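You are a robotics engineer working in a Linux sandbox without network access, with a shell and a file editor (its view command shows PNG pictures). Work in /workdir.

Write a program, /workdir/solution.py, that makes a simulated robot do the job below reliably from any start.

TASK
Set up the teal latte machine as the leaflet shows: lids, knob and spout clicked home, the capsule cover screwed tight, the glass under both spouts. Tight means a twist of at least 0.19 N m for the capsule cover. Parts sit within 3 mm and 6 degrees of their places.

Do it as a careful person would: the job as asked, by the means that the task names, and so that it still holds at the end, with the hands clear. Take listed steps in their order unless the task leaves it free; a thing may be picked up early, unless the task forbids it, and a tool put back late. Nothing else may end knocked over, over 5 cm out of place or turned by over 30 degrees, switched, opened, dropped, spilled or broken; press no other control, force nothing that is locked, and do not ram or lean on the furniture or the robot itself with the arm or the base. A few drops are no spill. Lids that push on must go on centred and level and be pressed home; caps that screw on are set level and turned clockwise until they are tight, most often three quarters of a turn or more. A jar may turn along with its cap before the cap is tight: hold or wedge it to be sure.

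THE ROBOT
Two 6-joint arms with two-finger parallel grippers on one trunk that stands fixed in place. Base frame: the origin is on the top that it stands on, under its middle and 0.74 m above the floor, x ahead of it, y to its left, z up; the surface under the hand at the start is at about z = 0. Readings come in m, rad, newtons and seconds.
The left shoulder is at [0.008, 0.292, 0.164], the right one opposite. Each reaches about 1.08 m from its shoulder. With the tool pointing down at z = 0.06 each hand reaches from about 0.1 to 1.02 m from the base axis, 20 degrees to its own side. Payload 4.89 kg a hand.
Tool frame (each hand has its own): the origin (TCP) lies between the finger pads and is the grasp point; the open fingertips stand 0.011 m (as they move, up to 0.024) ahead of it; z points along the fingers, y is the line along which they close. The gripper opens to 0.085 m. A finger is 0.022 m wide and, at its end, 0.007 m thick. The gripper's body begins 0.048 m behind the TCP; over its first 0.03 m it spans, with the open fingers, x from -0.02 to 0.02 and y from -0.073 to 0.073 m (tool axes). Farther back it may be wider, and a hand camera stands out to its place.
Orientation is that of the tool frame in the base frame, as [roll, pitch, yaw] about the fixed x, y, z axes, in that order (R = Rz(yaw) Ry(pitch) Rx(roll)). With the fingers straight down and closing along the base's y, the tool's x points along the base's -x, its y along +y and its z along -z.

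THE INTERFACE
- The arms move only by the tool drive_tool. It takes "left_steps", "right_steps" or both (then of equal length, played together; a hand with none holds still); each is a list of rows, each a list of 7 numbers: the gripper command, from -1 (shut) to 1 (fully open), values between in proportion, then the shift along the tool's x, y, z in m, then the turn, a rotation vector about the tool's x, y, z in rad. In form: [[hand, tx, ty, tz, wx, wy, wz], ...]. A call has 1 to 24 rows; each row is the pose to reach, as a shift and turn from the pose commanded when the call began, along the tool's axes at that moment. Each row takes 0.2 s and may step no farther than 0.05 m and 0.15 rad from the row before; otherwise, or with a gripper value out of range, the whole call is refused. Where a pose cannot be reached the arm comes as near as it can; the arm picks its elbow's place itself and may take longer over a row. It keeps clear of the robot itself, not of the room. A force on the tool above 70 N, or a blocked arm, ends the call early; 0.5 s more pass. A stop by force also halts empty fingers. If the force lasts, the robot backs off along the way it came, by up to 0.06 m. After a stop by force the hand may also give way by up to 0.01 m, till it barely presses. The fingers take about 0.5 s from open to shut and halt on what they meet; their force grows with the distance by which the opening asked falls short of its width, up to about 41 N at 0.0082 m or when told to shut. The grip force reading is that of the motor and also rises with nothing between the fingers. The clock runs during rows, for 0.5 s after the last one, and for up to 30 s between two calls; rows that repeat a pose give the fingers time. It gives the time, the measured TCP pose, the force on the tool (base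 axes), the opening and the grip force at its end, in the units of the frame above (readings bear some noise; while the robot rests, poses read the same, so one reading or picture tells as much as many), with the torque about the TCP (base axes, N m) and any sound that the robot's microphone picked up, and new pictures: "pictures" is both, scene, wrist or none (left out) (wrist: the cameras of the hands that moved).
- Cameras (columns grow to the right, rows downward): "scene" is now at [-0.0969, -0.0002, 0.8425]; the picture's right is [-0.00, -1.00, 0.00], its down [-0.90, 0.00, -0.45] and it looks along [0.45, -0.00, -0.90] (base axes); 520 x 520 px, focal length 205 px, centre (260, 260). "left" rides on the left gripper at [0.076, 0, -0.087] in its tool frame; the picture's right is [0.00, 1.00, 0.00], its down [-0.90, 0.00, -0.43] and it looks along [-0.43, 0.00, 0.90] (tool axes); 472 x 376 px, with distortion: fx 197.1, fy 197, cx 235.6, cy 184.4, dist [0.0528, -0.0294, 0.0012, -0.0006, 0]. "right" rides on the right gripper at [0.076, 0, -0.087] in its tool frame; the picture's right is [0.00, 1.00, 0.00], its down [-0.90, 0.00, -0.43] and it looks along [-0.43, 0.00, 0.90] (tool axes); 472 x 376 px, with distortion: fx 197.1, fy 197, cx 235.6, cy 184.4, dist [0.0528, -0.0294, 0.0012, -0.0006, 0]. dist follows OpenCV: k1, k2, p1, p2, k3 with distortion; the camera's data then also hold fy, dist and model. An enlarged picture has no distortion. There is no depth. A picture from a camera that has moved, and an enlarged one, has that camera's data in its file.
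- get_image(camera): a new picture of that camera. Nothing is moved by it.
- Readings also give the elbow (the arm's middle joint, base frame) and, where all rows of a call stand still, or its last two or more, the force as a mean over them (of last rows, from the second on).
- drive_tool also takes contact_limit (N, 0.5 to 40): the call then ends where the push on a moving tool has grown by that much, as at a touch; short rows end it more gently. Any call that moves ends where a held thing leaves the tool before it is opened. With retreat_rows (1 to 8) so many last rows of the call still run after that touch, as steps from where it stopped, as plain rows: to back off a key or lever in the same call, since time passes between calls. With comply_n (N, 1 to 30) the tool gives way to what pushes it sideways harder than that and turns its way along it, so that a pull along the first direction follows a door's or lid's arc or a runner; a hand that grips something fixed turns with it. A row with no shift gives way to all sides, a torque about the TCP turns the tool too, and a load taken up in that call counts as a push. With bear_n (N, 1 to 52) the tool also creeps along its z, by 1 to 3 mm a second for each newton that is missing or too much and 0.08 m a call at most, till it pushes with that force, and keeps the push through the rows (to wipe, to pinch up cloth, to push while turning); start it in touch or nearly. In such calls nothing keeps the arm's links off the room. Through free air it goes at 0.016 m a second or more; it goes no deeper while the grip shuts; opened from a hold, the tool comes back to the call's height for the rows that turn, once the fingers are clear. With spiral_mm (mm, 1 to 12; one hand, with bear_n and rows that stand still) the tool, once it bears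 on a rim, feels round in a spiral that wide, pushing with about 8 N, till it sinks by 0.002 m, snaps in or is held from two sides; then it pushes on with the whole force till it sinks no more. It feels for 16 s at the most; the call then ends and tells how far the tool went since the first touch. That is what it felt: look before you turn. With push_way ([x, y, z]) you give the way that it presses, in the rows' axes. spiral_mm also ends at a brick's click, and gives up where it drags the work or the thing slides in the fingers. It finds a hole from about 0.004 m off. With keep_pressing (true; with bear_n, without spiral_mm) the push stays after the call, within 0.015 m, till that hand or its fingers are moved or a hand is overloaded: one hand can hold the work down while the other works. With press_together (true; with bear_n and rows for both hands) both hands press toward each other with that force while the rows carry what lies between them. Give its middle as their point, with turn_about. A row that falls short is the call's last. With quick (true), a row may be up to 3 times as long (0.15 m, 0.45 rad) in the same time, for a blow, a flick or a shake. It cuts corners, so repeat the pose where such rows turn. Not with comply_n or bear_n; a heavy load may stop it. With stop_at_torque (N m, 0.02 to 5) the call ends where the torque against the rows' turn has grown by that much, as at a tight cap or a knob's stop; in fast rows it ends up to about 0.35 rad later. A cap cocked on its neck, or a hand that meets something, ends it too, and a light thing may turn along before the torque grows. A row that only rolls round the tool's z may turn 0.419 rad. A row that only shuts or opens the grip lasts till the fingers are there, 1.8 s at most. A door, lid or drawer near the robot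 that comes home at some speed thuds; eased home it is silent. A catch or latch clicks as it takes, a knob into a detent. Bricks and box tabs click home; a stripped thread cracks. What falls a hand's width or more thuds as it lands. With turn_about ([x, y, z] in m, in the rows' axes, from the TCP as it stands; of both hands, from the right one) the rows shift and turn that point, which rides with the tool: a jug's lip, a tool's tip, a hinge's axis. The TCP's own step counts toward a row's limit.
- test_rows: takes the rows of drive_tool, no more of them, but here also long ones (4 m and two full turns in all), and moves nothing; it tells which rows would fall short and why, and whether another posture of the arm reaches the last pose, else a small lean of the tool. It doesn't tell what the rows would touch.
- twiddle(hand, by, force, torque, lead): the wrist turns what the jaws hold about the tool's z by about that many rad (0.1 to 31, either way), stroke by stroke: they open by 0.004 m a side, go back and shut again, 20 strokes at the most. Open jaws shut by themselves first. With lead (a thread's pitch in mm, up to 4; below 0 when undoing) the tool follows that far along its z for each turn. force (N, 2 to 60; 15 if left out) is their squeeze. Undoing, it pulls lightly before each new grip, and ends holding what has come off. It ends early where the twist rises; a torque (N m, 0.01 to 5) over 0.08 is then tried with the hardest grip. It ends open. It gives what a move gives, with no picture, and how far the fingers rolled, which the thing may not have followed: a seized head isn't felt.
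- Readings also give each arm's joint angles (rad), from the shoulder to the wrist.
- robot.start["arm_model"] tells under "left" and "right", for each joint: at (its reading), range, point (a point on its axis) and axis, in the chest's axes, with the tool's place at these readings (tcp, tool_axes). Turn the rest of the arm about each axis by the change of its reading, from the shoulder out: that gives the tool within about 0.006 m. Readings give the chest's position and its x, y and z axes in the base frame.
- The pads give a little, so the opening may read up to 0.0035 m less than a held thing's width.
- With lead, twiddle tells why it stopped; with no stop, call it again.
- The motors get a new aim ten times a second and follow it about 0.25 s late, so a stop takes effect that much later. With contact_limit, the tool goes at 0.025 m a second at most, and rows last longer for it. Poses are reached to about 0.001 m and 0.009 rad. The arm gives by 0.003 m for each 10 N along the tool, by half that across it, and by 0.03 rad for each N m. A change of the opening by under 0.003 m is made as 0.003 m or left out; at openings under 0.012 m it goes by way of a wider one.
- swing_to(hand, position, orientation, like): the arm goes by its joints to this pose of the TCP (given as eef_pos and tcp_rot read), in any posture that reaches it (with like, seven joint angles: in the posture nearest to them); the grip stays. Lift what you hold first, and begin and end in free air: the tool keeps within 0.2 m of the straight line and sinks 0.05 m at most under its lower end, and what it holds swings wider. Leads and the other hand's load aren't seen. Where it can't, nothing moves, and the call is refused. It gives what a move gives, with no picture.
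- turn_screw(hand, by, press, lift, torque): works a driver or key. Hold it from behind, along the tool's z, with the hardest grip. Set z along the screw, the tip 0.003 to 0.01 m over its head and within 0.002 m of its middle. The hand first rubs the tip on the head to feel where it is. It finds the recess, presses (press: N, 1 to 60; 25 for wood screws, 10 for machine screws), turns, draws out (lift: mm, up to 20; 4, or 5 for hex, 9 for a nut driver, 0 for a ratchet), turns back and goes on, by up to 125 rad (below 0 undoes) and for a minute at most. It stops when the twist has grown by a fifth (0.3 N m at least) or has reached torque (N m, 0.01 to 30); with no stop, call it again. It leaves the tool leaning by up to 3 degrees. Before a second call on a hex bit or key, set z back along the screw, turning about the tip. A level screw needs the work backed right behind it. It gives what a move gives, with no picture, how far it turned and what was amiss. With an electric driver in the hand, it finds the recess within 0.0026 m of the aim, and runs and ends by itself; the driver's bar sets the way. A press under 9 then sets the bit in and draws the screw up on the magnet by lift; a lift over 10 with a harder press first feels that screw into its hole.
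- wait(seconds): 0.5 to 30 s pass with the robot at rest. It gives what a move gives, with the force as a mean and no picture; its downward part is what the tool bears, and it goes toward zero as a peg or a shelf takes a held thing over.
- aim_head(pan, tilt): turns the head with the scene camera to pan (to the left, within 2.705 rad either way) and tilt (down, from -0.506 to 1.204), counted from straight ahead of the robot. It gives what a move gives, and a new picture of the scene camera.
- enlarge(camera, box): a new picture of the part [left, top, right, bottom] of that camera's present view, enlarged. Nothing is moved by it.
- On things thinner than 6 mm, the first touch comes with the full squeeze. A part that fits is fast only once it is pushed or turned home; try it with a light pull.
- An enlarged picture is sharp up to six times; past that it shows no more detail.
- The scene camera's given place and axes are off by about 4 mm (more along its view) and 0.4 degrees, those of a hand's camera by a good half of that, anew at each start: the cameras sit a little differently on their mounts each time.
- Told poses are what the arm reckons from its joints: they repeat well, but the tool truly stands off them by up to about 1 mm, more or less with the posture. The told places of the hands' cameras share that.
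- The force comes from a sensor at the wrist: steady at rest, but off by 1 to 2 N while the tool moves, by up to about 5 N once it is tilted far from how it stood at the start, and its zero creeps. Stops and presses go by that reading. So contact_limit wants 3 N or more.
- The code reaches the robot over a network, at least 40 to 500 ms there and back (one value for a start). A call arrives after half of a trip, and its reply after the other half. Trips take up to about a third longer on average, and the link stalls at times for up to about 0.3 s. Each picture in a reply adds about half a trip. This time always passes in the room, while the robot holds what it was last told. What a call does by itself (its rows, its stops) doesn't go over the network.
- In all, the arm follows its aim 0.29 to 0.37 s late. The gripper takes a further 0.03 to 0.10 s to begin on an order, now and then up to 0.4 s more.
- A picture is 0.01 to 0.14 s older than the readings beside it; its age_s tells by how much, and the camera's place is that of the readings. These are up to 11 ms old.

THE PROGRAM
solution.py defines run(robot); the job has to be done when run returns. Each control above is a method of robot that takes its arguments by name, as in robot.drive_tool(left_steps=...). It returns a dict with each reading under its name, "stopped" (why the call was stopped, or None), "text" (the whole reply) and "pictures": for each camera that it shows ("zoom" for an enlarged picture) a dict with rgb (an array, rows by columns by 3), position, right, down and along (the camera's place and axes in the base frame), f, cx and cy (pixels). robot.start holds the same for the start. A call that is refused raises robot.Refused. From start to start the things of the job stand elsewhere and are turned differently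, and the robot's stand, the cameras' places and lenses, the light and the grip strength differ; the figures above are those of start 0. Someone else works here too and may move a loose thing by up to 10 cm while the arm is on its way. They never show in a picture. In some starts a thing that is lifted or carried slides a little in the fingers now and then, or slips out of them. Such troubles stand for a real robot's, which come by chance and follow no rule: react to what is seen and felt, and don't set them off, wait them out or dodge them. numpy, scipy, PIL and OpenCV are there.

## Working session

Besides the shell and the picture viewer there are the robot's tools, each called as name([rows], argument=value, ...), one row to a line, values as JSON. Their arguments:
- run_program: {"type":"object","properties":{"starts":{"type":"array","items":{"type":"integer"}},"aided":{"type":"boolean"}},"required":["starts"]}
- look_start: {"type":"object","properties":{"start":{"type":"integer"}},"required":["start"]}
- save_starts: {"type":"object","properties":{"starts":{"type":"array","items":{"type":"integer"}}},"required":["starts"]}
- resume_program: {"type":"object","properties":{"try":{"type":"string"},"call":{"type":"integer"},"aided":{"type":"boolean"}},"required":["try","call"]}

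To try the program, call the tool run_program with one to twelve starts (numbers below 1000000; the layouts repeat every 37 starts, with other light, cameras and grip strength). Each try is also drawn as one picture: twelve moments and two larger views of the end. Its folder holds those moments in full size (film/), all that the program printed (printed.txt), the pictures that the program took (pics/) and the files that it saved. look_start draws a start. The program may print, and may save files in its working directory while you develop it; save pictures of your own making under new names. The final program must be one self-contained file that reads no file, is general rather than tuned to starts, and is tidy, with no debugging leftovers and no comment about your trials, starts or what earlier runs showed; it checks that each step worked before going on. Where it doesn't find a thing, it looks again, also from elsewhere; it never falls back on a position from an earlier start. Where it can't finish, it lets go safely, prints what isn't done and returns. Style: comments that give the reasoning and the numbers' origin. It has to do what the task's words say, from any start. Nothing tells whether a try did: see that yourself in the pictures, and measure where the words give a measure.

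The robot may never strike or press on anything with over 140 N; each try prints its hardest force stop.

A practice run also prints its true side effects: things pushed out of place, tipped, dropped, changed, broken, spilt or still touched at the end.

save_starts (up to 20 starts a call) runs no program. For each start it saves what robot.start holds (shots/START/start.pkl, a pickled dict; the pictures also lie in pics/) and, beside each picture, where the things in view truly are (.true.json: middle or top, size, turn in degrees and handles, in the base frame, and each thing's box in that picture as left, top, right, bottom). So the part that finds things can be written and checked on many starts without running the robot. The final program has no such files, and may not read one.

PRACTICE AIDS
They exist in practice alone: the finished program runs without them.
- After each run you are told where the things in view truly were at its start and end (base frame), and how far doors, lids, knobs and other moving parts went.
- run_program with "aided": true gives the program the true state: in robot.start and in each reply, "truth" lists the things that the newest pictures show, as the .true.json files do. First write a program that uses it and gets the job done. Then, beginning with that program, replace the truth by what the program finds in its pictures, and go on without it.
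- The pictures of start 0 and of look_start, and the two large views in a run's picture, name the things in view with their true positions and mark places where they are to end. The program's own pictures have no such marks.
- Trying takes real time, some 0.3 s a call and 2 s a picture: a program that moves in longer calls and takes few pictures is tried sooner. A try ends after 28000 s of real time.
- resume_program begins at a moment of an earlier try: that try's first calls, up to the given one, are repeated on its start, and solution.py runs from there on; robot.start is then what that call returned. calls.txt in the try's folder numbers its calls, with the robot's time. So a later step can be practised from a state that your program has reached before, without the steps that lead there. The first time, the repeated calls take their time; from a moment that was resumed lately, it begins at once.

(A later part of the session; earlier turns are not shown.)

```bash
cd /workdir; grep -n "" runs/013_start75/trace.txt | sed -n '1,175p' | cut -c1-260 | grep -v review
```

```text
1:#0 t=0 == get_bearings
2:    #1 search 2 things, 1 views, 7.2 s
3:        0.70 leaflet [644.89 -19.36   0.  ] lean 0 vs truth [20.89  0.64  0.  ] 1.2
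4:        0.68 machine [401.89 -21.85   0.  ] lean 0 vs truth [ 4.89 -6.85  0.  ] 0.1
5:        0.52 leaflet [642.52 143.14   0.  ] lean 0 vs truth [ 18.52 163.14   0.  ] 0.2
6:        0.30 machine [377.48 -21.34   0.  ] lean 0 vs truth [-19.52  -6.34   0.  ] -180.0
7:#1 t=0 == tiles
8:    #7 search 13 things, 6 views, 14.7 s
9:        0.81 glass [229.41 133.34   0.  ] lean 0 vs truth [ 6.41 -4.66  0.  ] 0.0
10:        0.77 milk container [ 248.44 -343.53    0.  ] lean 0 vs truth [ 6.44 -9.53  0.  ] -0.4
11:        0.77 frothing lid [226.71 -84.8    0.  ] lean 0 vs truth [ 5.71 -6.8   0.  ] -0.4
12:        0.77 milk container [ 248.47 -343.56    0.  ] lean 0 vs truth [ 6.47 -9.56  0.  ] -0.4
13:        0.74 tank lid [518.82 298.68   0.  ] lean 0 vs truth [ 9.82 -4.32  0.  ] 0.5
14:        0.73 drip grid [143.04 117.84   0.  ] lean 0 vs truth [ 5.04 -5.16  0.  ] 0.3
15:        0.71 water tank [344.54 417.59   0.  ] lean 0 vs truth [ 7.54 -3.41  0.  ] -0.3
16:        0.71 water tank [344.64 417.71   0.  ] lean 0 vs truth [ 7.64 -3.29  0.  ] -0.3
17:        0.69 capsule cover [272.86 234.6    0.  ] lean 0 vs truth [ 7.86 -4.4   0.  ] 0.0
18:        0.68 capsule cover [272.84 234.56   0.  ] lean 0 vs truth [ 7.84 -4.44  0.  ] 7.4
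19:        0.67 froth knob [ 352.78 -428.14    0.  ] lean 0 vs truth [  8.78 -11.14   0.  ] -0.0
20:        0.65 capsule cover [272.84 234.59   0.  ] lean 0 vs truth [ 7.84 -4.41  0.  ] -8.7
21:        0.64 drip tray [407.81 205.47   0.  ] lean 0 vs truth [ 7.81 -4.53  0.  ] 0.6
22:        0.64 drying block [ 346.7  -261.76    0.  ] lean 0 vs truth [ 7.7  -9.76  0.  ] -0.0
23:        0.56 tank lid [516.   294.51   0.  ] lean 0 vs truth [ 7.   -8.49  0.  ] 0.3
24:        0.54 capsule [ 457.26 -229.61    0.  ] lean 0 vs truth [ 8.26 -8.61  0.  ] 0.0
25:#7 t=0 == calibrate left
26:#7 t=0 == go_and_see left machine    
27:#10 t=29 == go_and_see left machine    
28:#12 t=32 == go_and_see left machine    
29:    mount [-0.13  0.92  0.72] [ 0.12 -0.09 -0.05] machine vs truth [-0.16 -0.51 -0.21] 0.1 leaflet vs truth [20.89  0.64  0.  ] 1.2
30:#14 t=38 == calibrate right
31:#14 t=38 == go_and_see right machine    
32:#17 t=45 == go_and_see right machine    
33:#19 t=49 == go_and_see right machine    
34:    mount [ 3.26  0.81 -0.01] [-0.09 -0.04  0.03] machine vs truth [-0.17  0.03 -0.21] -0.1 leaflet vs truth [20.89  0.64  0.  ] 1.2
35:    mount [-5.15  4.79  3.32] [-0.09 -0.13  0.23] machine vs truth [-0.17  0.03 -0.21] -0.1 leaflet vs truth [10.61  2.72 -1.69] -0.2
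36:#24 t=60 == go_and_see left glass  
37:    #27 identify glass -> 0.62 glass [222.7  138.23   0.73] lean 0 vs truth [-0.3   0.23  0.73] -0.0
38:#27 t=68 == go_and_see right milk container  
39:    #31 identify milk container -> 0.67 milk container [ 242.31 -334.44   -1.79] lean 0 vs truth [ 0.31 -0.44 -1.79] -0.6
40:#31 t=82 == go_and_see right frothing lid  
41:    #33 identify frothing lid -> 0.78 frothing lid [220.19 -77.55  -0.87] lean 0 vs truth [-0.81  0.45 -0.87] -0.7
42:    #34 identify tank lid -> 0.71 tank lid [510.   302.64  -0.39] lean 0 vs truth [ 1.   -0.36 -0.39] 0.4
43:#34 t=87 == go_and_see left drip grid  
44:    #38 identify drip grid -> 0.83 drip grid [137.37 123.54  -1.05] lean 0 vs truth [-0.63  0.54 -1.05] 0.1
45:#38 t=101 == go_and_see left water tank  
46:    #41 identify water tank -> 0.78 water tank [337.1  422.12  -1.44] lean 0 vs truth [ 0.1   1.12 -1.44] -0.3
47:#41 t=112 == go_and_see left capsule cover  
48:    #43 identify capsule cover -> 0.57 capsule cover [265.7  238.94  -0.21] lean 0 vs truth [ 0.7  -0.06 -0.21] 0.1
49:    #44 identify froth knob -> 0.81 froth knob [ 343.67 -416.26   -0.01] lean 0 vs truth [-0.33  0.74 -0.01] -0.0
50:    #45 identify drip tray -> 0.65 drip tray [400.28 210.04   0.33] lean 0 vs truth [0.28 0.04 0.33] 0.2
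51:    #46 identify drying block -> 0.79 drying block [ 339.17 -252.02    0.42] lean 0 vs truth [ 0.17 -0.02  0.42] -0.4
52:#46 t=116 == go_and_see right suction tube  
53:    #49 identify suction tube -> 0.76 suction tube [ 341.58 -298.92    6.47] lean 0 vs truth [-0.42  0.08  0.47] 0.0
54:#49 t=126 == go_and_see right milk spout  
55:    #51 identify milk spout -> 0.69 milk spout [ 338.46 -250.8    24.4 ] lean 3 vs truth [-0.26  0.89  0.12] -0.8
56:    #52 identify capsule -> 0.63 capsule [ 448.63 -220.83    0.08] lean 0 vs truth [-0.37  0.17  0.08] 0.0
57:#52 t=129 == take drip tray [left cost 4.5 tilt 12 w 56]
58:    #56 measure drip tray met 0.76 moved [-0.25 -1.04  0.53] [ 0.16 -0.    0.08] vs truth [ 0.03 -1.    0.85] 0.3
59:    #59 measure drip tray met 0.76 moved [ 0.07 -0.07 -0.22] [ 0.02 -0.    0.08] vs truth [ 0.11 -1.06  0.64] 0.4
60:    #63 measure_load drip tray met 0.65 moved [-0.09  0.02  0.25] [ 0.18 -0.02  0.01] vs truth [ 0.43 -1.14  1.08] 0.4
61:#63 t=149 == put drip tray [left cost 4.5 tilt 12 w 56]
62:    #66 measure_load drip tray met 0.71 moved [-0.76 -0.2   0.26] [ 0.42  0.02 -0.09] vs truth [-1.79 -0.41  1.64] -0.5
63:    #67 measure_seat machine met 0.50 moved [-0.15 -1.2  -0.02] [ 0.01  0.02 -0.04] vs truth [-0.32 -1.17 -0.23] -0.1
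64:    #67 measure_seat machine socket met 0.75 moved [-0.   -0.07  0.  ] [-0.  0. -0.] vs truth [-0.32 -1.24 -0.23] -0.1
65:    #73 t=170 drive_tool left p=[292.9 -16.9  37.6] F=[-1.4  0.3  1. ] M=[ 0.09 -0.15  0.07] w=55.9 ff=36.3 stopped in row 18 (left hand): TOUCH
66:    drip tray: load - goal [ 0.11 -0.3   1.93] F=[-1.4  0.3  1. ]
67:#75 t=174 == slide_tray left
68:>>> TRUTH MOVED small drip tray [0.328, -0.018, 0.02] -> [0.352, -0.018, 0.02] tilt 0
69:    #79 t=186 drive_tool left p=[298.3 -15.7  40.7] F=[-1.1 -0.9  1.1] M=[ 0.13 -0.01  0.06] w=0.0 ff=30.5 stopped in row 18 (left hand): TOUCH
70:    #83 check drip tray met 0.68 moved [-0.51  1.37  1.21] [ 0.06 -0.02  0.08] vs truth [-0.87  1.01  1.02] -0.0
78:#90 t=191 == take drip grid [right cost 8.0 tilt 26 w 56]
79:    #94 measure drip grid met 0.84 moved [ 0.06 -0.35  0.58] [-0.1  -0.03 -0.08] vs truth [-0.57  0.18 -0.46] 0.0
80:    #97 measure drip grid met 0.89 moved [-0.01  1.09  0.34] [-0.03 -0.01 -0.05] vs truth [-0.58  1.27 -0.13] -0.0
81:    #103 measure_load drip grid met 0.85 moved [-0.16  0.09  0.13] [ 0.05 -0.02 -0.09] vs truth [-0.22  0.55  0.15] -0.2
82:#103 t=216 == put drip grid [right cost 8.0 tilt 26 w 56]
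83:    #105 measure_load drip grid met 0.86 moved [0.02 0.05 0.05] [ 0.08 -0.02 -0.02] vs truth [0.44 0.32 0.65] 0.3
84:    #106 measure_seat drip tray met 0.59 moved [-0.43 -0.09  0.3 ] [-0.    0.   -0.03] vs truth [-0.64  0.77  0.14] -0.1
85:    #106 measure_seat drip tray socket met 0.73 moved [-0.92  0.02  0.  ] [ 0.    0.   -0.01] vs truth [-1.56  0.78  0.14] -0.1
86:    #112 t=234 drive_tool right p=[327.3 -16.8  56.3] F=[-0.8  0.1  0. ] M=[-0.07 -0.26 -0.01] w=55.9 ff=40.2 stopped in row 10 (right hand): TOUCH
87:    drip grid: load - goal [ 0.01  0.26 -0.24] F=[-0.8  0.1  0. ]
88:    #115 check drip grid met 0.89 moved [-0.4   0.49 -0.32] [-0.4  -0.09 -0.26] vs truth [ 0.06  0.28 -0.18] -0.4
94:#120 t=237 == take water tank [left cost 1.9 tilt 0 w 54]
95:    #124 measure water tank met 0.86 moved [ 0.22 -0.78  1.14] [ 0.02 -0.03  0.01] vs truth [ 0.32  0.34 -0.3 ] -0.3
96:    #127 measure water tank met 0.81 moved [-0.08 -0.26  0.71] [ 0.01 -0.01  0.06] vs truth [0.24 0.07 0.41] -0.2
97:    #130 measure_load water tank met 0.74 moved [0.18 0.13 0.16] [ 0.06 -0.04 -0.03] vs truth [-0.78 -1.35  0.38] -0.2
98:#130 t=258 == put water tank [left cost 1.9 tilt 0 w 54]
99:    #133 measure_load water tank met 0.72 moved [0.11 0.32 0.19] [ 0.09  0.12 -0.01] vs truth [-0.01  0.88  0.46] -0.2
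100:    #134 measure_seat machine met 0.55 moved [-0.33 -0.19  0.03] [-0.   0.   0.2] vs truth [-0.5  -0.17 -0.18] 0.1
101:    #134 measure_seat machine socket met 0.39 moved [-0.46  0.1  -0.  ] [-0.   -0.    0.03] vs truth [-0.96 -0.07 -0.18] 0.2
102:    #140 t=279 drive_tool left p=[418.9  75.3 140.6] F=[-0.1  0.2  0.3] M=[-0.03  0.    0.01] w=54.0 ff=38.0 stopped in row 16 (left hand): TOUCH
103:    water tank: load - goal [ 0.59 -0.14 -0.13] F=[-0.1  0.2  0.3]
104:    #143 check water tank met 0.76 moved [-0.18 -0.85 -0.27] [-0.16 -0.27 -0.31] vs truth [-0.31 -0.33  0.52] -0.2
114:#152 t=283 == take tank lid [left cost 1.2 tilt 0 w 12]
115:    #156 measure tank lid met 0.87 moved [-0.78 -0.21  1.2 ] [ 0.01 -0.02 -0.14] vs truth [ 0.22 -0.58  0.82] 0.3
116:    #159 measure tank lid met 0.81 moved [-0.16 -0.04 -0.11] [-0.    0.    0.09] vs truth [ 0.06 -0.61  0.7 ] 0.4
117:    #166 measure_load tank lid met 0.80 moved [0.12 0.08 0.23] [ 0.   -0.05  0.07] vs truth [-0.36 -0.42  1.13] -0.1
118:#166 t=307 == put tank lid [left cost 1.2 tilt 0 w 12]
119:    #169 measure_load tank lid met 0.85 moved [0.08 0.48 0.55] [ 0.   -0.95  0.2 ] vs truth [0.2  0.3  1.28] -0.5
120:    #170 measure_seat water tank met 0.88 moved [-0.07 -0.42 -0.2 ] [-0.01 -0.11 -0.02] vs truth [0.45 0.23 0.56] -0.1
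121:    #170 measure_seat water tank socket met 0.85 moved [ 0.01  0.03 -0.  ] [ 0.   -0.   -0.02] vs truth [0.46 0.26 0.56] -0.1
122:    #176 t=326 drive_tool left p=[419.2  73.9 187.1] F=[-0.1  0.4  1.4] M=[-0.09  0.02  0.01] w=11.8 ff=35.9 stopped in row 8 (left hand): TOUCH
123:    tank lid: load - goal [ 0.2  -0.04  2.44] F=[-0.1  0.4  1.4]
124:    #177 t=328 drive_tool left p=[419.3  74.  186.6] F=[-1.8  0.6  8.1] M=[-0.15 -0.12 -0.02] w=11.8 ff=35.6 
125:    #178 t=330 drive_tool left p=[419.4  74.1 186.2] F=[-2.6 -1.  12.8] M=[-0.08 -0.06 -0.02] w=11.8 ff=35.3 
126:    #179 t=331 drive_tool left p=[419.   74.  185.3] F=[-3.   0.  17.5] M=[-0.17 -0.03  0.  ] w=11.8 ff=35.9 heard: snap
127:    #180 t=333 drive_tool left p=[418.9  74.  185.5] F=[-0.5 -0.5  1. ] M=[-0.15 -0.13  0.  ] w=11.8 ff=35.4 
128:>>> Trouble: the left hand fell short of its goal.
129:#180 t=333 == back_off
138:#189 t=337 == put tank lid [left cost 1.2 tilt 0 w 12]
139:    #191 measure_load tank lid met 0.83 moved [ 0.14 -0.06  0.18] [ 0.02 -0.06  0.06] vs truth [-0.17  0.93  1.68] 0.1
140:#192 t=340 == lose machine 
141:    #192 measure_seat water tank met 0.32 moved [-0.15 -0.87  0.02] [-0.    0.01 -0.02] vs truth [  0.37  -0.23 -39.22] -0.1
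142:>>> Trouble: the water tank does not show where it was.
143:#192 t=340 == back_off
151:    #200 identify machine -> 0.58 machine [398.23 -14.91  -0.4 ] lean 0 vs truth [ 1.23  0.09 -0.4 ] -0.2
152:#200 t=340 == set_down left 
153:    #201 t=348 drive_tool left p=[422.8 260.3 171.7] F=[-0.6  0.   4. ] M=[ 0.06 -0.02  0.  ] w=11.8 ff=36.3 stops so far: 1, the hardest at 74 N | stopped in row 12 (left hand): the force on the tool passed its limit at 74 N (the readings are from after t
154:>>> Trouble: the left hand was stopped: stopped in row 12 (left hand): the force on the tool passed its limit at 74 N (the readings are from after the stop); the commanded pose is now the measured one.
155:#201 t=348 == back_off
164:#209 t=348 == set_down left 
165:    #210 t=352 drive_tool left p=[425.5 260.6 171.7] F=[0.5 0.8 6. ] M=[-0.11  0.16  0.  ] w=11.8 ff=36.2 stops so far: 2, the hardest at 101 N | stopped in row 4 (left hand): the force on the tool passed its limit at 101 N (the readings are from after the
166:>>> Trouble: the left hand was stopped: stopped in row 4 (left hand): the force on the tool passed its limit at 101 N (the readings are from after the stop); the commanded pose is now the measured one.
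167:#210 t=352 == back_off
```

```bash
cd /workdir; for s in 74 84; do echo "--- $s"; grep -n -m1 -B14 -A22 "slipped out" runs/013_start$s/trace.txt | grep -v review | cut -c1-250; done; echo "--- 82"; grep -n -m1 -B8 -A12 "was stopped" runs/013_start82/trace.txt | grep -v review | cut -c1-250
```

```text
--- 74
119-#161 t=312 == take tank lid [left cost 1.7 tilt 0 w 12]
120-    #165 measure tank lid met 0.81 moved [-1.4  -0.66  0.4 ] [-0.01 -0.01 -0.03] vs truth [-1.14  1.03  0.91] -0.3
121-    #168 measure tank lid met 0.73 moved [-0.05 -0.38  0.16] [ 0.01 -0.02 -0.09] vs truth [-1.19  0.65  1.07] -0.4
122-    #171 measure_load tank lid met 0.75 moved [-0.34  0.51 -0.07] [ 0.08 -0.01 -0.4 ] vs truth [-1.43  0.87  1.1 ] -0.4
123-#171 t=332 == put tank lid [left cost 1.7 tilt 0 w 12]
124-#172 t=332 == lose tank lid 
125-    #172 t=336 drive_tool left p=[464.3 208.5 185.1] F=[-0.6  0.3 -0.2] M=[-0.04 -0.05  0.04] w=1.1 ff=0.1 heard: thud | stopped in row 13 (left hand): the held thing left the tool; the commanded pose is now the measured one
126:>>> Trouble: the tank lid has slipped out of the fingers.
127-#172 t=336 == back_off
136-    #181 identify tank lid -> 0.70 tank lid [467.14 237.27   0.94] lean 0 vs truth [0.14 2.27 0.94] -0.5
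137-#181 t=336 == take tank lid [right cost 1.6 tilt 0 w 12]
138-    #185 measure tank lid met 0.82 moved [ 0.59 -1.86 -0.12] [ 0.02 -0.    0.63] vs truth [0.73 0.41 0.83] 0.2
139-    #188 measure tank lid met 0.77 moved [-0.58  0.08  0.1 ] [0.   0.03 0.1 ] vs truth [0.15 0.5  0.93] 0.3
140-    #192 measure_load tank lid met 0.78 moved [-0.02 -0.11  0.07] [ 0.   -0.01 -0.04] vs truth [-0.34 -0.44  1.29] -0.3
141-#192 t=359 == put tank lid [right cost 1.6 tilt 0 w 12]
142-    #194 measure_load tank lid met 0.83 moved [-0.06  0.05 -4.99] [-0.    0.6   0.05] vs truth [-0.16  0.64  1.31] -0.3
143-    #195 measure_seat water tank met 0.78 moved [-0.65 -1.1  -0.14] [ 0.01  0.03 -0.08] vs truth [-0.84 -0.39  0.89] -0.2
144-    #195 measure_seat water tank socket met 0.78 moved [-0.03 -0.01 -0.  ] [ 0.  0. -0.] vs truth [-0.87 -0.39  0.89] -0.2
145-    #201 t=376 drive_tool right p=[399.3  27.8 192. ] F=[ 0.2 -0.2  1.2] M=[ 0.1  -0.01  0.01] w=12.0 ff=40.3 stopped in row 9 (right hand): TOUCH
146-    tank lid: load - goal [0.02 0.17 1.62] F=[ 0.2 -0.2  1.2]
147-    #202 t=378 drive_tool right p=[399.8  28.2 191.5] F=[ 0.1 -0.7  6. ] M=[ 0.19 -0.04  0.  ] w=12.0 ff=41.2 
148-    #203 t=380 drive_tool right p=[399.5  28.1 191.4] F=[ 0.4 -0.4 10.4] M=[ 0.22 -0.02  0.  ] w=12.0 ff=41.4 
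--- 84
112-#145 t=266 == take tank lid [left cost 1.3 tilt 0 w 12]
113-    #148 measure tank lid met 0.76 moved [-1.26 -0.06  0.76] [0.02 0.02 0.6 ] vs truth [0.32 0.37 0.79] 0.3
114-    #151 measure tank lid met 0.73 moved [-0.17 -0.19  0.19] [ 0.01  0.01 -0.36] vs truth [0.15 0.18 0.98] -0.1
115-    #154 measure_load tank lid met 0.78 moved [-0.59  0.2  -0.05] [0.04 0.79 0.2 ] vs truth [ 0.06 -0.06  1.33] -0.9
116-#154 t=282 == put tank lid [left cost 1.3 tilt 0 w 12]
117-#155 t=282 == lose tank lid 
118-    #155 t=285 drive_tool left p=[506.3 302.6 272.5] F=[-0.4 -0.5  0. ] M=[ 0.06 -0.06 -0.02] w=2.3 ff=0.1 heard: thud | stopped in row 11 (left hand): the held thing left the tool; the commanded pose is now the measured one
119:>>> Trouble: the tank lid has slipped out of the fingers.
120-#155 t=285 == back_off
129-    #164 identify tank lid -> 0.33 tank lid [509.22 338.1    0.27] lean 0 vs truth [-11.78 -14.9    0.27] -0.6
130-#166 t=290 == tiles
131-    #172 search 1 things, 7 views, 1.5 s
132-        0.71 tank lid [523.12 353.63   0.  ] lean 0 vs truth [2.12 0.63 0.  ] -0.3
133-        0.40 tank lid [535.4  343.32   0.  ] lean 0 vs truth [14.4  -9.68  0.  ] -0.6
134-        0.39 tank lid [516.64 345.55   0.  ] lean 0 vs truth [-4.36 -7.45  0.  ] -0.6
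135-        0.38 tank lid [508.11 365.16   0.  ] lean 0 vs truth [-12.89  12.16   0.  ] -0.4
136-    #173 identify tank lid -> 0.69 tank lid [522.9  353.25  -0.21] lean 0 vs truth [ 1.9   0.25 -0.21] -0.6
137-#173 t=290 == take tank lid [left cost 3.2 tilt 0 w 12]
138-    #176 measure tank lid met 0.76 moved [-1.11 -0.5   0.5 ] [ 0.03 -0.    0.46] vs truth [ 0.79 -0.24  0.29] -0.1
139-    #179 measure tank lid met 0.70 moved [ 0.66 -0.87 -0.47] [-0.   -0.03  0.36] vs truth [ 1.45 -1.11 -0.18] 0.3
140-    #186 measure_load tank lid met 0.75 moved [-0.77  1.21  1.15] [-0.05  0.14 -0.29] vs truth [ 0.43 -0.59  1.58] 0.0
141-#186 t=311 == put tank lid [left cost 3.2 tilt 0 w 12]
--- 82
99-    #122 measure drip grid met 0.89 moved [-0.24 -0.01  0.08] [0.12 0.02 0.09] vs truth [-0.19  0.14 -0.83] -0.2
100-    #129 measure_load drip grid met 0.88 moved [-0.39 -0.15  0.51] [-0.04  0.03  0.08] vs truth [-0.44 -0.09 -0.06] -0.6
101-#129 t=273 == put drip grid [left cost 4.8 tilt 26 w 56]
102-    #132 measure_load drip grid met 0.58 moved [-7.82 -0.29 -1.6 ] [-0.38 -0.02  0.03] vs truth [-7.12  0.13  2.58] -0.3
103-    #133 measure_seat drip tray met 0.53 moved [-1.32  1.12 -0.32] [ 0.02 -0.   -0.05] vs truth [-1.35 -0.45 -0.61] -0.4
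104-    #133 measure_seat drip tray socket met 0.70 moved [-0.03  0.01 -0.  ] [ 0.   -0.    0.01] vs truth [-1.38 -0.44 -0.61] -0.3
105-    #134 t=287 drive_tool left p=[238.7 -20.6  68.9] F=[ 0.2  0.  -0.7] M=[0.04 0.13 0.  ] w=56.0 ff=44.2 stopped in row 9 (left hand): TOUCH
106-    drip grid: load - goal [-5.85 -0.86 13.24] F=[ 0.2  0.  -0.7]
107:>>> Trouble: the left hand was stopped: stopped in row 9 (left hand): the force on the tool changed by as much as was asked; the commanded pose now lies on the row's line, as far along as the tool got.
108-#134 t=287 == back_off
115-#141 t=291 == put drip grid [left cost 4.8 tilt 26 w 56]
116-    #143 measure_load drip grid met 0.80 moved [7.83 0.24 0.71] [-1.48  0.02  0.04] vs truth [0.13 0.02 1.35] -0.5
117-    #144 measure_seat drip tray met 0.60 moved [-1.77  1.1  -0.  ] [ 0.01 -0.   -0.08] vs truth [-1.8  -0.47 -0.3 ] -0.4
118-    #144 measure_seat drip tray socket met 0.75 moved [-0.07 -0.04  0.  ] [-0. -0.  0.] vs truth [-1.86 -0.51 -0.3 ] -0.4
119-    #150 t=307 drive_tool left p=[234.9 -20.3  60.4] F=[ 0.8 -0.9  1.1] M=[0.12 0.1  0.06] w=56.0 ff=44.8 stopped in row 6 (left hand): TOUCH
```

```bash
cd /workdir; grep -h "DOUBT" runs/013_start*/trace.txt | awk '{print $3,$4,$5,$6,$7,$8,$9,$10}' | head -50; grep -c DOUBT runs/013_start*/trace.txt; for s in 74 75 76 77 78 79 80 81 82 83 84 85; do awk '/== take/{exit} /identify/{print}' runs/013_start$s/trace.txt | awk -v s=$s '{for(i=1;i<=NF;i++) if($i=="->") m=$(i+1); if(m<0.56) print s,$0}' | cut -c1-170; done; grep -h "leaflet vs truth" runs/013_start*/trace.txt | awk 'NR%3==0' | cut -c1-170
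```

```text
left frothing lid met 0.17 moved 0.6 DOUBT
scene water tank met 0.72 moved 6.0 DOUBT
left capsule cover met 0.88 moved 5.4 DOUBT
left drying block met 0.78 moved 5.3 DOUBT
left drying block met 0.11 moved 4.2 DOUBT
right tank lid met 0.14 moved 1.6 DOUBT
runs/013_start74/trace.txt:0
runs/013_start75/trace.txt:0
runs/013_start76/trace.txt:0
runs/013_start77/trace.txt:1
runs/013_start78/trace.txt:0
runs/013_start79/trace.txt:0
runs/013_start80/trace.txt:1
runs/013_start81/trace.txt:2
runs/013_start82/trace.txt:0
runs/013_start83/trace.txt:0
runs/013_start84/trace.txt:0
runs/013_start85/trace.txt:2
74     #42 identify water tank -> 0.53 water tank [260.86 342.4   -0.27] lean 0 vs truth [ 1.86  0.4  -0.27] -0.8
76     #43 identify milk container -> 0.53 milk container [ 379.41 -230.09   -1.64] lean 0 vs truth [ 0.41 -0.09 -1.64] -0.3
76     #50 identify drip tray -> 0.33 drip tray [173.11  48.53   0.06] lean 0 vs truth [ -12.89 -349.47    0.06] 51.3
    mount [ 2.6   1.58 -9.24] [ 0.37 -0.37 -0.06] machine vs truth [0.36 0.38 0.02] -0.1 leaflet vs truth [-5.48  1.03  0.02] 0.2
    mount [-5.15  4.79  3.32] [-0.09 -0.13  0.23] machine vs truth [-0.17  0.03 -0.21] -0.1 leaflet vs truth [10.61  2.72 -1.69] -0.2
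    mount [ 5.88  0.93 -2.1 ] [ 0.21 -0.15  0.36] machine vs truth [-0.62 -0.3  -0.4 ] 0.2 leaflet vs truth [-5.76  0.44 -0.54] -0.0
    mount [1.6  1.75 4.08] [ 0.35 -0.01  0.07] machine vs truth [-0.57 -0.07 -0.2 ] 0.1 leaflet vs truth [-5.4   0.82 -0.6 ] 0.3
    mount [ 2.5   2.23 -6.15] [ 0.01  0.14 -0.06] machine vs truth [ 0.26  0.04 -0.2 ] 0.2 leaflet vs truth [-4.68  0.48  0.07] 0.3
    mount [-4.69 -1.03 -2.43] [ 0.15 -0.14  0.23] machine vs truth [0.17 0.19 0.01] 0.1 leaflet vs truth [-4.8  -0.34 -0.36] -0.0
    mount [ 3.03  0.71 -5.47] [ 0.29  0.25 -0.07] machine vs truth [ 0.14  0.14 -0.04] -0.0 leaflet vs truth [-5.35  0.01 -0.43] -0.0
    mount [ -8.27   2.03 -12.65] [0.33 0.34 0.78] machine vs truth [ 1.32  0.31 -0.03] -0.5 leaflet vs truth [-3.8  -3.2  -0.55] -0.2
    mount [2.5  4.11 1.76] [ 0.23  0.01 -0.13] machine vs truth [-0.14 -1.24 -0.34] -0.3 leaflet vs truth [-4.67 -0.97 -0.36] 0.0
    mount [-2.17 -1.35 -0.7 ] [-0.15 -0.22 -0.23] machine vs truth [-0.26  0.69 -0.5 ] 0.3 leaflet vs truth [-6.76 -7.03  0.31] 0.2
    mount [-1.95  1.53 -4.73] [ 0.23 -0.15  0.01] machine vs truth [ 0.14 -0.73 -0.12] -0.0 leaflet vs truth [-4.99 -0.63  0.01] -0.1
    mount [-3.1   2.35  7.56] [0.05 0.03 0.08] machine vs truth [ 0.38  0.46 -0.04] 0.3 leaflet vs truth [ 7.51 -1.29 -0.6 ] 0.1
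```

```bash
cd /workdir; grep -n -m1 -A45 "milk container does not show" runs/013_start82/trace.txt | grep -v review | cut -c1-200; echo ---77; grep -n -m1 -B12 -A62 "frothing lid does not show" runs/013_start77/trace.txt | grep -v "review.* [0-4]\.[0-9] *$" | cut -c1-220
```

```text
259:>>> Trouble: the milk container does not show where it was.
260-#386 t=727 == back_off
263-#388 t=727 == go_and_see right machine  
264->>> TRUTH MOVED leaflet [0.519, -0.027, 0.233] -> [0.531, -0.021, 0.233] tilt 0
265-    #391 identify machine -> 0.00 machine [305.86 -16.24  -0.34] lean 0 vs truth [-0.14 -1.24 -0.34] -0.3
266-#393 t=744 == tiles
267-    #399 search 1 things, 7 views, 12.6 s
268-        0.62 machine [305.73 -16.28   0.  ] lean 0 vs truth [-0.27 -1.28  0.  ] -0.3
269-        0.40 machine [305.67 -16.18   0.  ] lean 0 vs truth [-0.33 -1.18  0.  ] 179.7
270-        0.37 machine [305.56 -25.02   0.  ] lean 0 vs truth [ -0.44 -10.02   0.  ] -0.4
271-        0.31 machine [365.21 -62.08   0.  ] lean 0 vs truth [ 59.21 -47.08   0.  ] -90.2
272-#399 t=744 == go_and_see right machine  
273-    #401 identify machine -> 0.00 machine [305.67 -16.18   0.  ] lean 0 vs truth [-0.33 -1.18  0.  ] 179.7
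274-    #402 identify machine -> 0.00 machine [305.56 -25.02   0.  ] lean 0 vs truth [ -0.44 -10.02   0.  ] -0.4
275-#402 t=762 == go_and_see right patch  
276-    #404 search 1 things, 1 views, 1.2 s
277-        0.47 machine [304.75 -16.64   0.  ] lean 0 vs truth [-1.25 -1.64  0.  ] -0.3
278-#404 t=768 == go_and_see right patch  
279-#404 t=768 == go_and_see left patch  
280-    #405 search 1 things, 0 views, 0.0 s
281-#405 t=773 == go_and_see right patch  
282-    #407 search 1 things, 1 views, 1.2 s
283-        0.32 machine [304.87 -17.21   0.  ] lean 0 vs truth [-1.13 -2.21  0.  ] -0.2
284-#407 t=777 == go_and_see right patch  
285-    #409 search 1 things, 1 views, 2.0 s
286-        0.37 machine [305.35 -15.11   0.  ] lean 0 vs truth [-0.65 -0.11  0.  ] 179.8
287-#409 t=782 == go_and_see right patch  
288-    #412 search 1 things, 1 views, 0.1 s
289-#412 t=792 == go_and_see right patch  
290-    #414 search 1 things, 1 views, 0.1 s
291-#414 t=798 == go_and_see right patch  
292-    #416 search 1 things, 1 views, 1.1 s
293-#416 t=803 == go_and_see right patch  
294-    #418 search 1 things, 1 views, 0.1 s
295-#418 t=809 == go_and_see right patch  
296-    #420 search 1 things, 1 views, 2.1 s
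297-#420 t=814 == go_and_see right patch  
298-    #422 search 1 things, 1 views, 0.1 s
299-#422 t=821 == go_and_see right patch  
300-    #425 search 1 things, 1 views, 0.1 s
301-#425 t=828 == go_and_see right patch  
302-#425 t=828 == go_and_see left patch  
303-    #428 search 1 things, 1 views, 0.1 s
304-#428 t=835 == go_and_see right patch  
---77
175-    #247 measure_seat machine socket met 0.56 moved [ 0.03 -0.14 -0.  ] [-0.   -0.   -0.03] vs truth [-1.24 -0.21 -0.29] 0.2
176-    #253 t=540 drive_tool right p=[321.5 -14.4  97. ] F=[0.4 0.8 0.8] M=[-0.12  0.09  0.04] w=53.9 ff=36.4 stopped in row 16 (right hand): TOUCH
177-    milk container: load - goal [ 0.26  0.83 -0.36] F=[0.4 0.8 0.8]
178-    #256 check milk container met 0.63 moved [-0.14 -1.01  0.21] [ 0.03 -0.22 -0.04] vs truth [ 0.04 -1.91  0.94] 0.2
182-#259 t=545 == take frothing lid [right cost 1.6 tilt 0 w 55]
183->>> TRUTH MOVED frothing lid [0.386, -0.233, 0.015] -> [0.444, -0.208, 0.015] tilt 0
184->>> TRUTH MOVED frothing lid [0.444, -0.208, 0.015] -> [0.475, -0.195, 0.015] tilt 0
185-#263 t=557 == lose frothing lid 
186-    #263 measure frothing lid met 0.04 moved [13.    1.15  0.04] [0.   0.   0.11] vs truth [-76.12 -37.5    0.57] 1.4
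187:>>> Trouble: the frothing lid does not show where it was.
188-#263 t=557 == back_off
192-    #268 identify frothing lid -> 0.15 frothing lid [ 402.31 -196.26   -0.01] lean 0 vs truth [-72.69  -1.26  -0.01] 90.7
193-#270 t=569 == tiles
194-    #276 search 1 things, 7 views, 2.8 s
195-        0.70 frothing lid [ 476.63 -195.9     0.  ] lean 0 vs truth [ 1.63 -0.9   0.  ] 0.6
196-        0.70 frothing lid [ 476.41 -195.83    0.  ] lean 0 vs truth [ 1.41 -0.83  0.  ] 0.5
197-        0.53 frothing lid [ 476.59 -195.91    0.  ] lean 0 vs truth [ 1.59 -0.91  0.  ] -179.5
198-        0.31 frothing lid [ 486.01 -184.48    0.  ] lean 0 vs truth [11.01 10.52  0.  ] 90.6
199-    #277 identify frothing lid -> 0.82 frothing lid [ 474.23 -194.73    0.6 ] lean 0 vs truth [-0.77  0.27  0.6 ] 0.6
200-#277 t=569 == take frothing lid [left cost 2.0 tilt 0 w 55]
201-    #281 measure frothing lid met 0.91 moved [ 0.43 -0.21 -0.49] [ 0.01  0.04 -0.09] vs truth [-0.34  0.06  0.1 ] 0.6
202-    #284 measure frothing lid met 0.91 moved [-0.04  0.17  0.27] [0.01 0.13 0.01] vs truth [-0.38  0.23  0.37] 0.6
203-    #288 measure_load frothing lid met 0.90 moved [-0.05 -0.33  0.07] [ 0.04  0.12 -0.08] vs truth [0.03 0.58 0.65] -0.0
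204-#288 t=598 == put frothing lid [left cost 2.0 tilt 0 w 55]
205-    #291 measure_load frothing lid met 0.89 moved [-0.02 -0.    0.  ] [ 0.01  0.03 -0.  ] vs truth [ 0.34 -1.09  0.14] -0.2
206-    #292 measure_seat milk container met 0.72 moved [-0.24 -0.75 -0.37] [ 0.    0.03 -0.13] vs truth [ 0.46 -1.42  0.54] -0.0
207-    #292 measure_seat milk container socket met 0.89 moved [-0.01 -0.   -0.  ] [-0.    0.   -0.01] vs truth [ 0.45 -1.42  0.54] -0.0
208-    #298 t=620 drive_tool left p=[322.7 -10.  132.4] F=[-0.3 -0.2  1. ] M=[ 0.01 -0.03  0.05] w=54.9 ff=35.0 stopped in row 9 (left hand): TOUCH
209-    frothing lid: load - goal [ 0.4  -0.34  1.3 ] F=[-0.3 -0.2  1. ]
210-    #299 t=622 drive_tool left p=[322.5 -10.2 132.1] F=[0.4 0.7 7.7] M=[ 0.13 -0.03  0.06] w=54.9 ff=35.1 
211-    #300 t=624 drive_tool left p=[322.8 -10.3 131.9] F=[-0.8  1.7 12.4] M=[0.07 0.05 0.05] w=54.9 ff=35.1 
212-    #301 t=626 drive_tool left p=[323.  -10.4 130.9] F=[-2.4  2.8 18. ] M=[0.14 0.11 0.03] w=54.9 ff=35.0 heard: snap
213-    #302 t=628 drive_tool left p=[323.  -10.3 131. ] F=[0.5 0.3 1. ] M=[ 0.01 -0.02  0.01] w=54.9 ff=34.7 
214->>> Trouble: the left hand fell short of its goal.
215-#302 t=628 == back_off
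219-#306 t=632 == put frothing lid [left cost 2.0 tilt 0 w 55]
220-    #308 measure_load frothing lid met 0.89 moved [-0.01  0.01  0.01] [-0.01  0.05 -0.02] vs truth [ 0.33 -0.54  0.06] -0.1
221-    #309 measure_seat milk container met 0.43 moved [0.05 0.47 0.07] [-0.   -0.01  0.01] vs truth [  0.76  -0.2  -40.01] 0.1
222-    #309 measure_seat milk container socket met 0.27 moved [0.   0.08 0.  ] [-0. -0. -0.] vs truth [  0.76  -0.12 -40.01] 0.1
223-    #315 t=649 drive_tool left p=[322.6  -8.3 131.1] F=[ 0.1 -0.6  0.5] M=[-0.06  0.05  0.03] w=54.9 ff=34.4 stopped in row 10 (left hand): TOUCH
224-    frothing lid: load - goal [ 0.03  0.08 -0.43] F=[ 0.1 -0.6  0.5]
225-    #316 t=651 drive_tool left p=[322.6  -8.5 131. ] F=[ 0.2 -3.2  4.5] M=[-0.17  0.05  0.04] w=54.9 ff=35.1 
226-    #317 t=653 drive_tool left p=[322.7  -8.8 130.9] F=[-1.  -1.3 12.4] M=[-0.06  0.13  0.04] w=54.9 ff=35.1 
227-    #318 t=655 drive_tool left p=[322.8  -9.  131. ] F=[-2.2  0.7 20.1] M=[-0.05  0.18  0.04] w=54.9 ff=34.5 
228-    #319 t=657 drive_tool left p=[321.8  -8.6 131.4] F=[ 1.3 -2.9  0.4] M=[-0.21  0.02  0.03] w=54.9 ff=34.9 
229->>> Trouble: the left hand fell short of its goal.
230-#319 t=657 == back_off
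234-#323 t=661 == set_down left 
235-    #324 t=668 drive_tool left p=[359.5 359.3  68.5] F=[ 0.4  0.4 -0.3] M=[-0.08  0.05  0.02] w=55.3 ff=35.5 heard: pop, thud
236-    #326 t=672 drive_tool left p=[360.  359.5  52.1] F=[ 0.5 -0.2  1.1] M=[ 0.02 -0.03  0.02] w=55.3 ff=35.5 stopped in row 9 (left hand): TOUCH
237->>> TRUTH MOVED frothing lid [0.359, 0.359, 0.038] -> [0.357, 0.323, 0.015] tilt 0
240-    #331 review left frothing lid met 0.17 moved 0.6 DOUBT
241-#331 t=676 == lose frothing lid 
242-    #332 identify frothing lid -> 0.50 frothing lid [357.59 322.26   0.11] lean 0 vs truth [ 0.59 -0.74  0.11] -179.7
243-#332 t=676 == take frothing lid [right cost 4.8 tilt 0 w 55]
244-    #337 measure frothing lid met 0.56 moved [-1.12  1.39  0.83] [ 0.01  0.07 -0.01] vs truth [-0.53  0.65  0.95] -179.7
245-    #340 measure frothing lid met 0.53 moved [0.02 0.02 0.04] [0.  0.1 0. ] vs truth [-0.51  0.68  0.99] -179.7
246-    #347 measure_load frothing lid met 0.49 moved [-0.66 -0.    0.03] [0.02 0.03 0.14] vs truth [-0.43  0.32  1.82] -179.6
247-#347 t=709 == put frothing lid [right cost 4.8 tilt 0 w 55]
248-    #350 measure_load frothing lid met 0.49 moved [ 0.06 -0.01  0.2 ] [0.04 0.01 0.02] vs truth [-0.37 -0.59  0.83] -179.8
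249-#351 t=719 == lose machine 
```

```bash
cd /workdir; cat tools/mont.py; ls runs/013_start82/fits | sed -n '20,32p'; ls runs/013_start82/fits | grep -i machine | head -20
```

```text
import sys
from PIL import Image, ImageDraw
def mont(files, out, cols=3, size=None, label=True):
    ims=[Image.open(f).convert('RGB') if isinstance(f,str) else f for f in files]
    if size: ims=[i.resize((size,int(i.height*size/i.width)),Image.LANCZOS) for i in ims]
    w=max(i.width for i in ims); h=max(i.height for i in ims)
    rows=(len(ims)+cols-1)//cols
    W=Image.new('RGB',(w*cols,h*rows))
    d=ImageDraw.Draw(W)
    for k,i in enumerate(ims):
        W.paste(i,(w*(k%cols),h*(k//cols)))
        if label and isinstance(files[k],str): d.text((w*(k%cols)+3,h*(k//cols)+3),files[k].split('/')[-1][:-4],fill=(255,255,0))
    W.save(out)
if __name__=='__main__':
    cols=int(sys.argv[1]); size=int(sys.argv[2])
    mont(sys.argv[3:],'pics/m.png',cols,size or None)
0092_drip_tray.jpg
0093_machine.jpg
0093_machine_socket.jpg
0108_drip_tray.jpg
0119_drip_grid.jpg
0122_drip_grid.jpg
0129_drip_grid.jpg
0132_drip_grid.jpg
0133_drip_tray.jpg
0133_drip_tray_socket.jpg
0143_drip_grid.jpg
0144_drip_tray.jpg
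0144_drip_tray_socket.jpg
0093_machine.jpg
0093_machine_socket.jpg
0196_machine.jpg
0196_machine_socket.jpg
0259_machine.jpg
0259_machine_socket.jpg
0307_machine.jpg
0307_machine_socket.jpg
0338_machine.jpg
0338_machine_socket.jpg
0391_machine.jpg
0401_machine.jpg
0402_machine.jpg
0454_machine.jpg
0455_machine.jpg
0507_machine.jpg
0508_machine.jpg
0509_machine.jpg
0561_machine.jpg
0562_machine.jpg
```

```bash
cd /workdir; python3 tools/mont.py 3 470 runs/013_start82/fits/0129_drip_grid.jpg runs/013_start82/fits/0132_drip_grid.jpg runs/013_start82/fits/0143_drip_grid.jpg runs/013_start82/fits/0133_drip_tray.jpg runs/013_start77/fits/0332_frothing_lid.jpg runs/013_start82/fits/0391_machine.jpg
```

```text
(no output)
```

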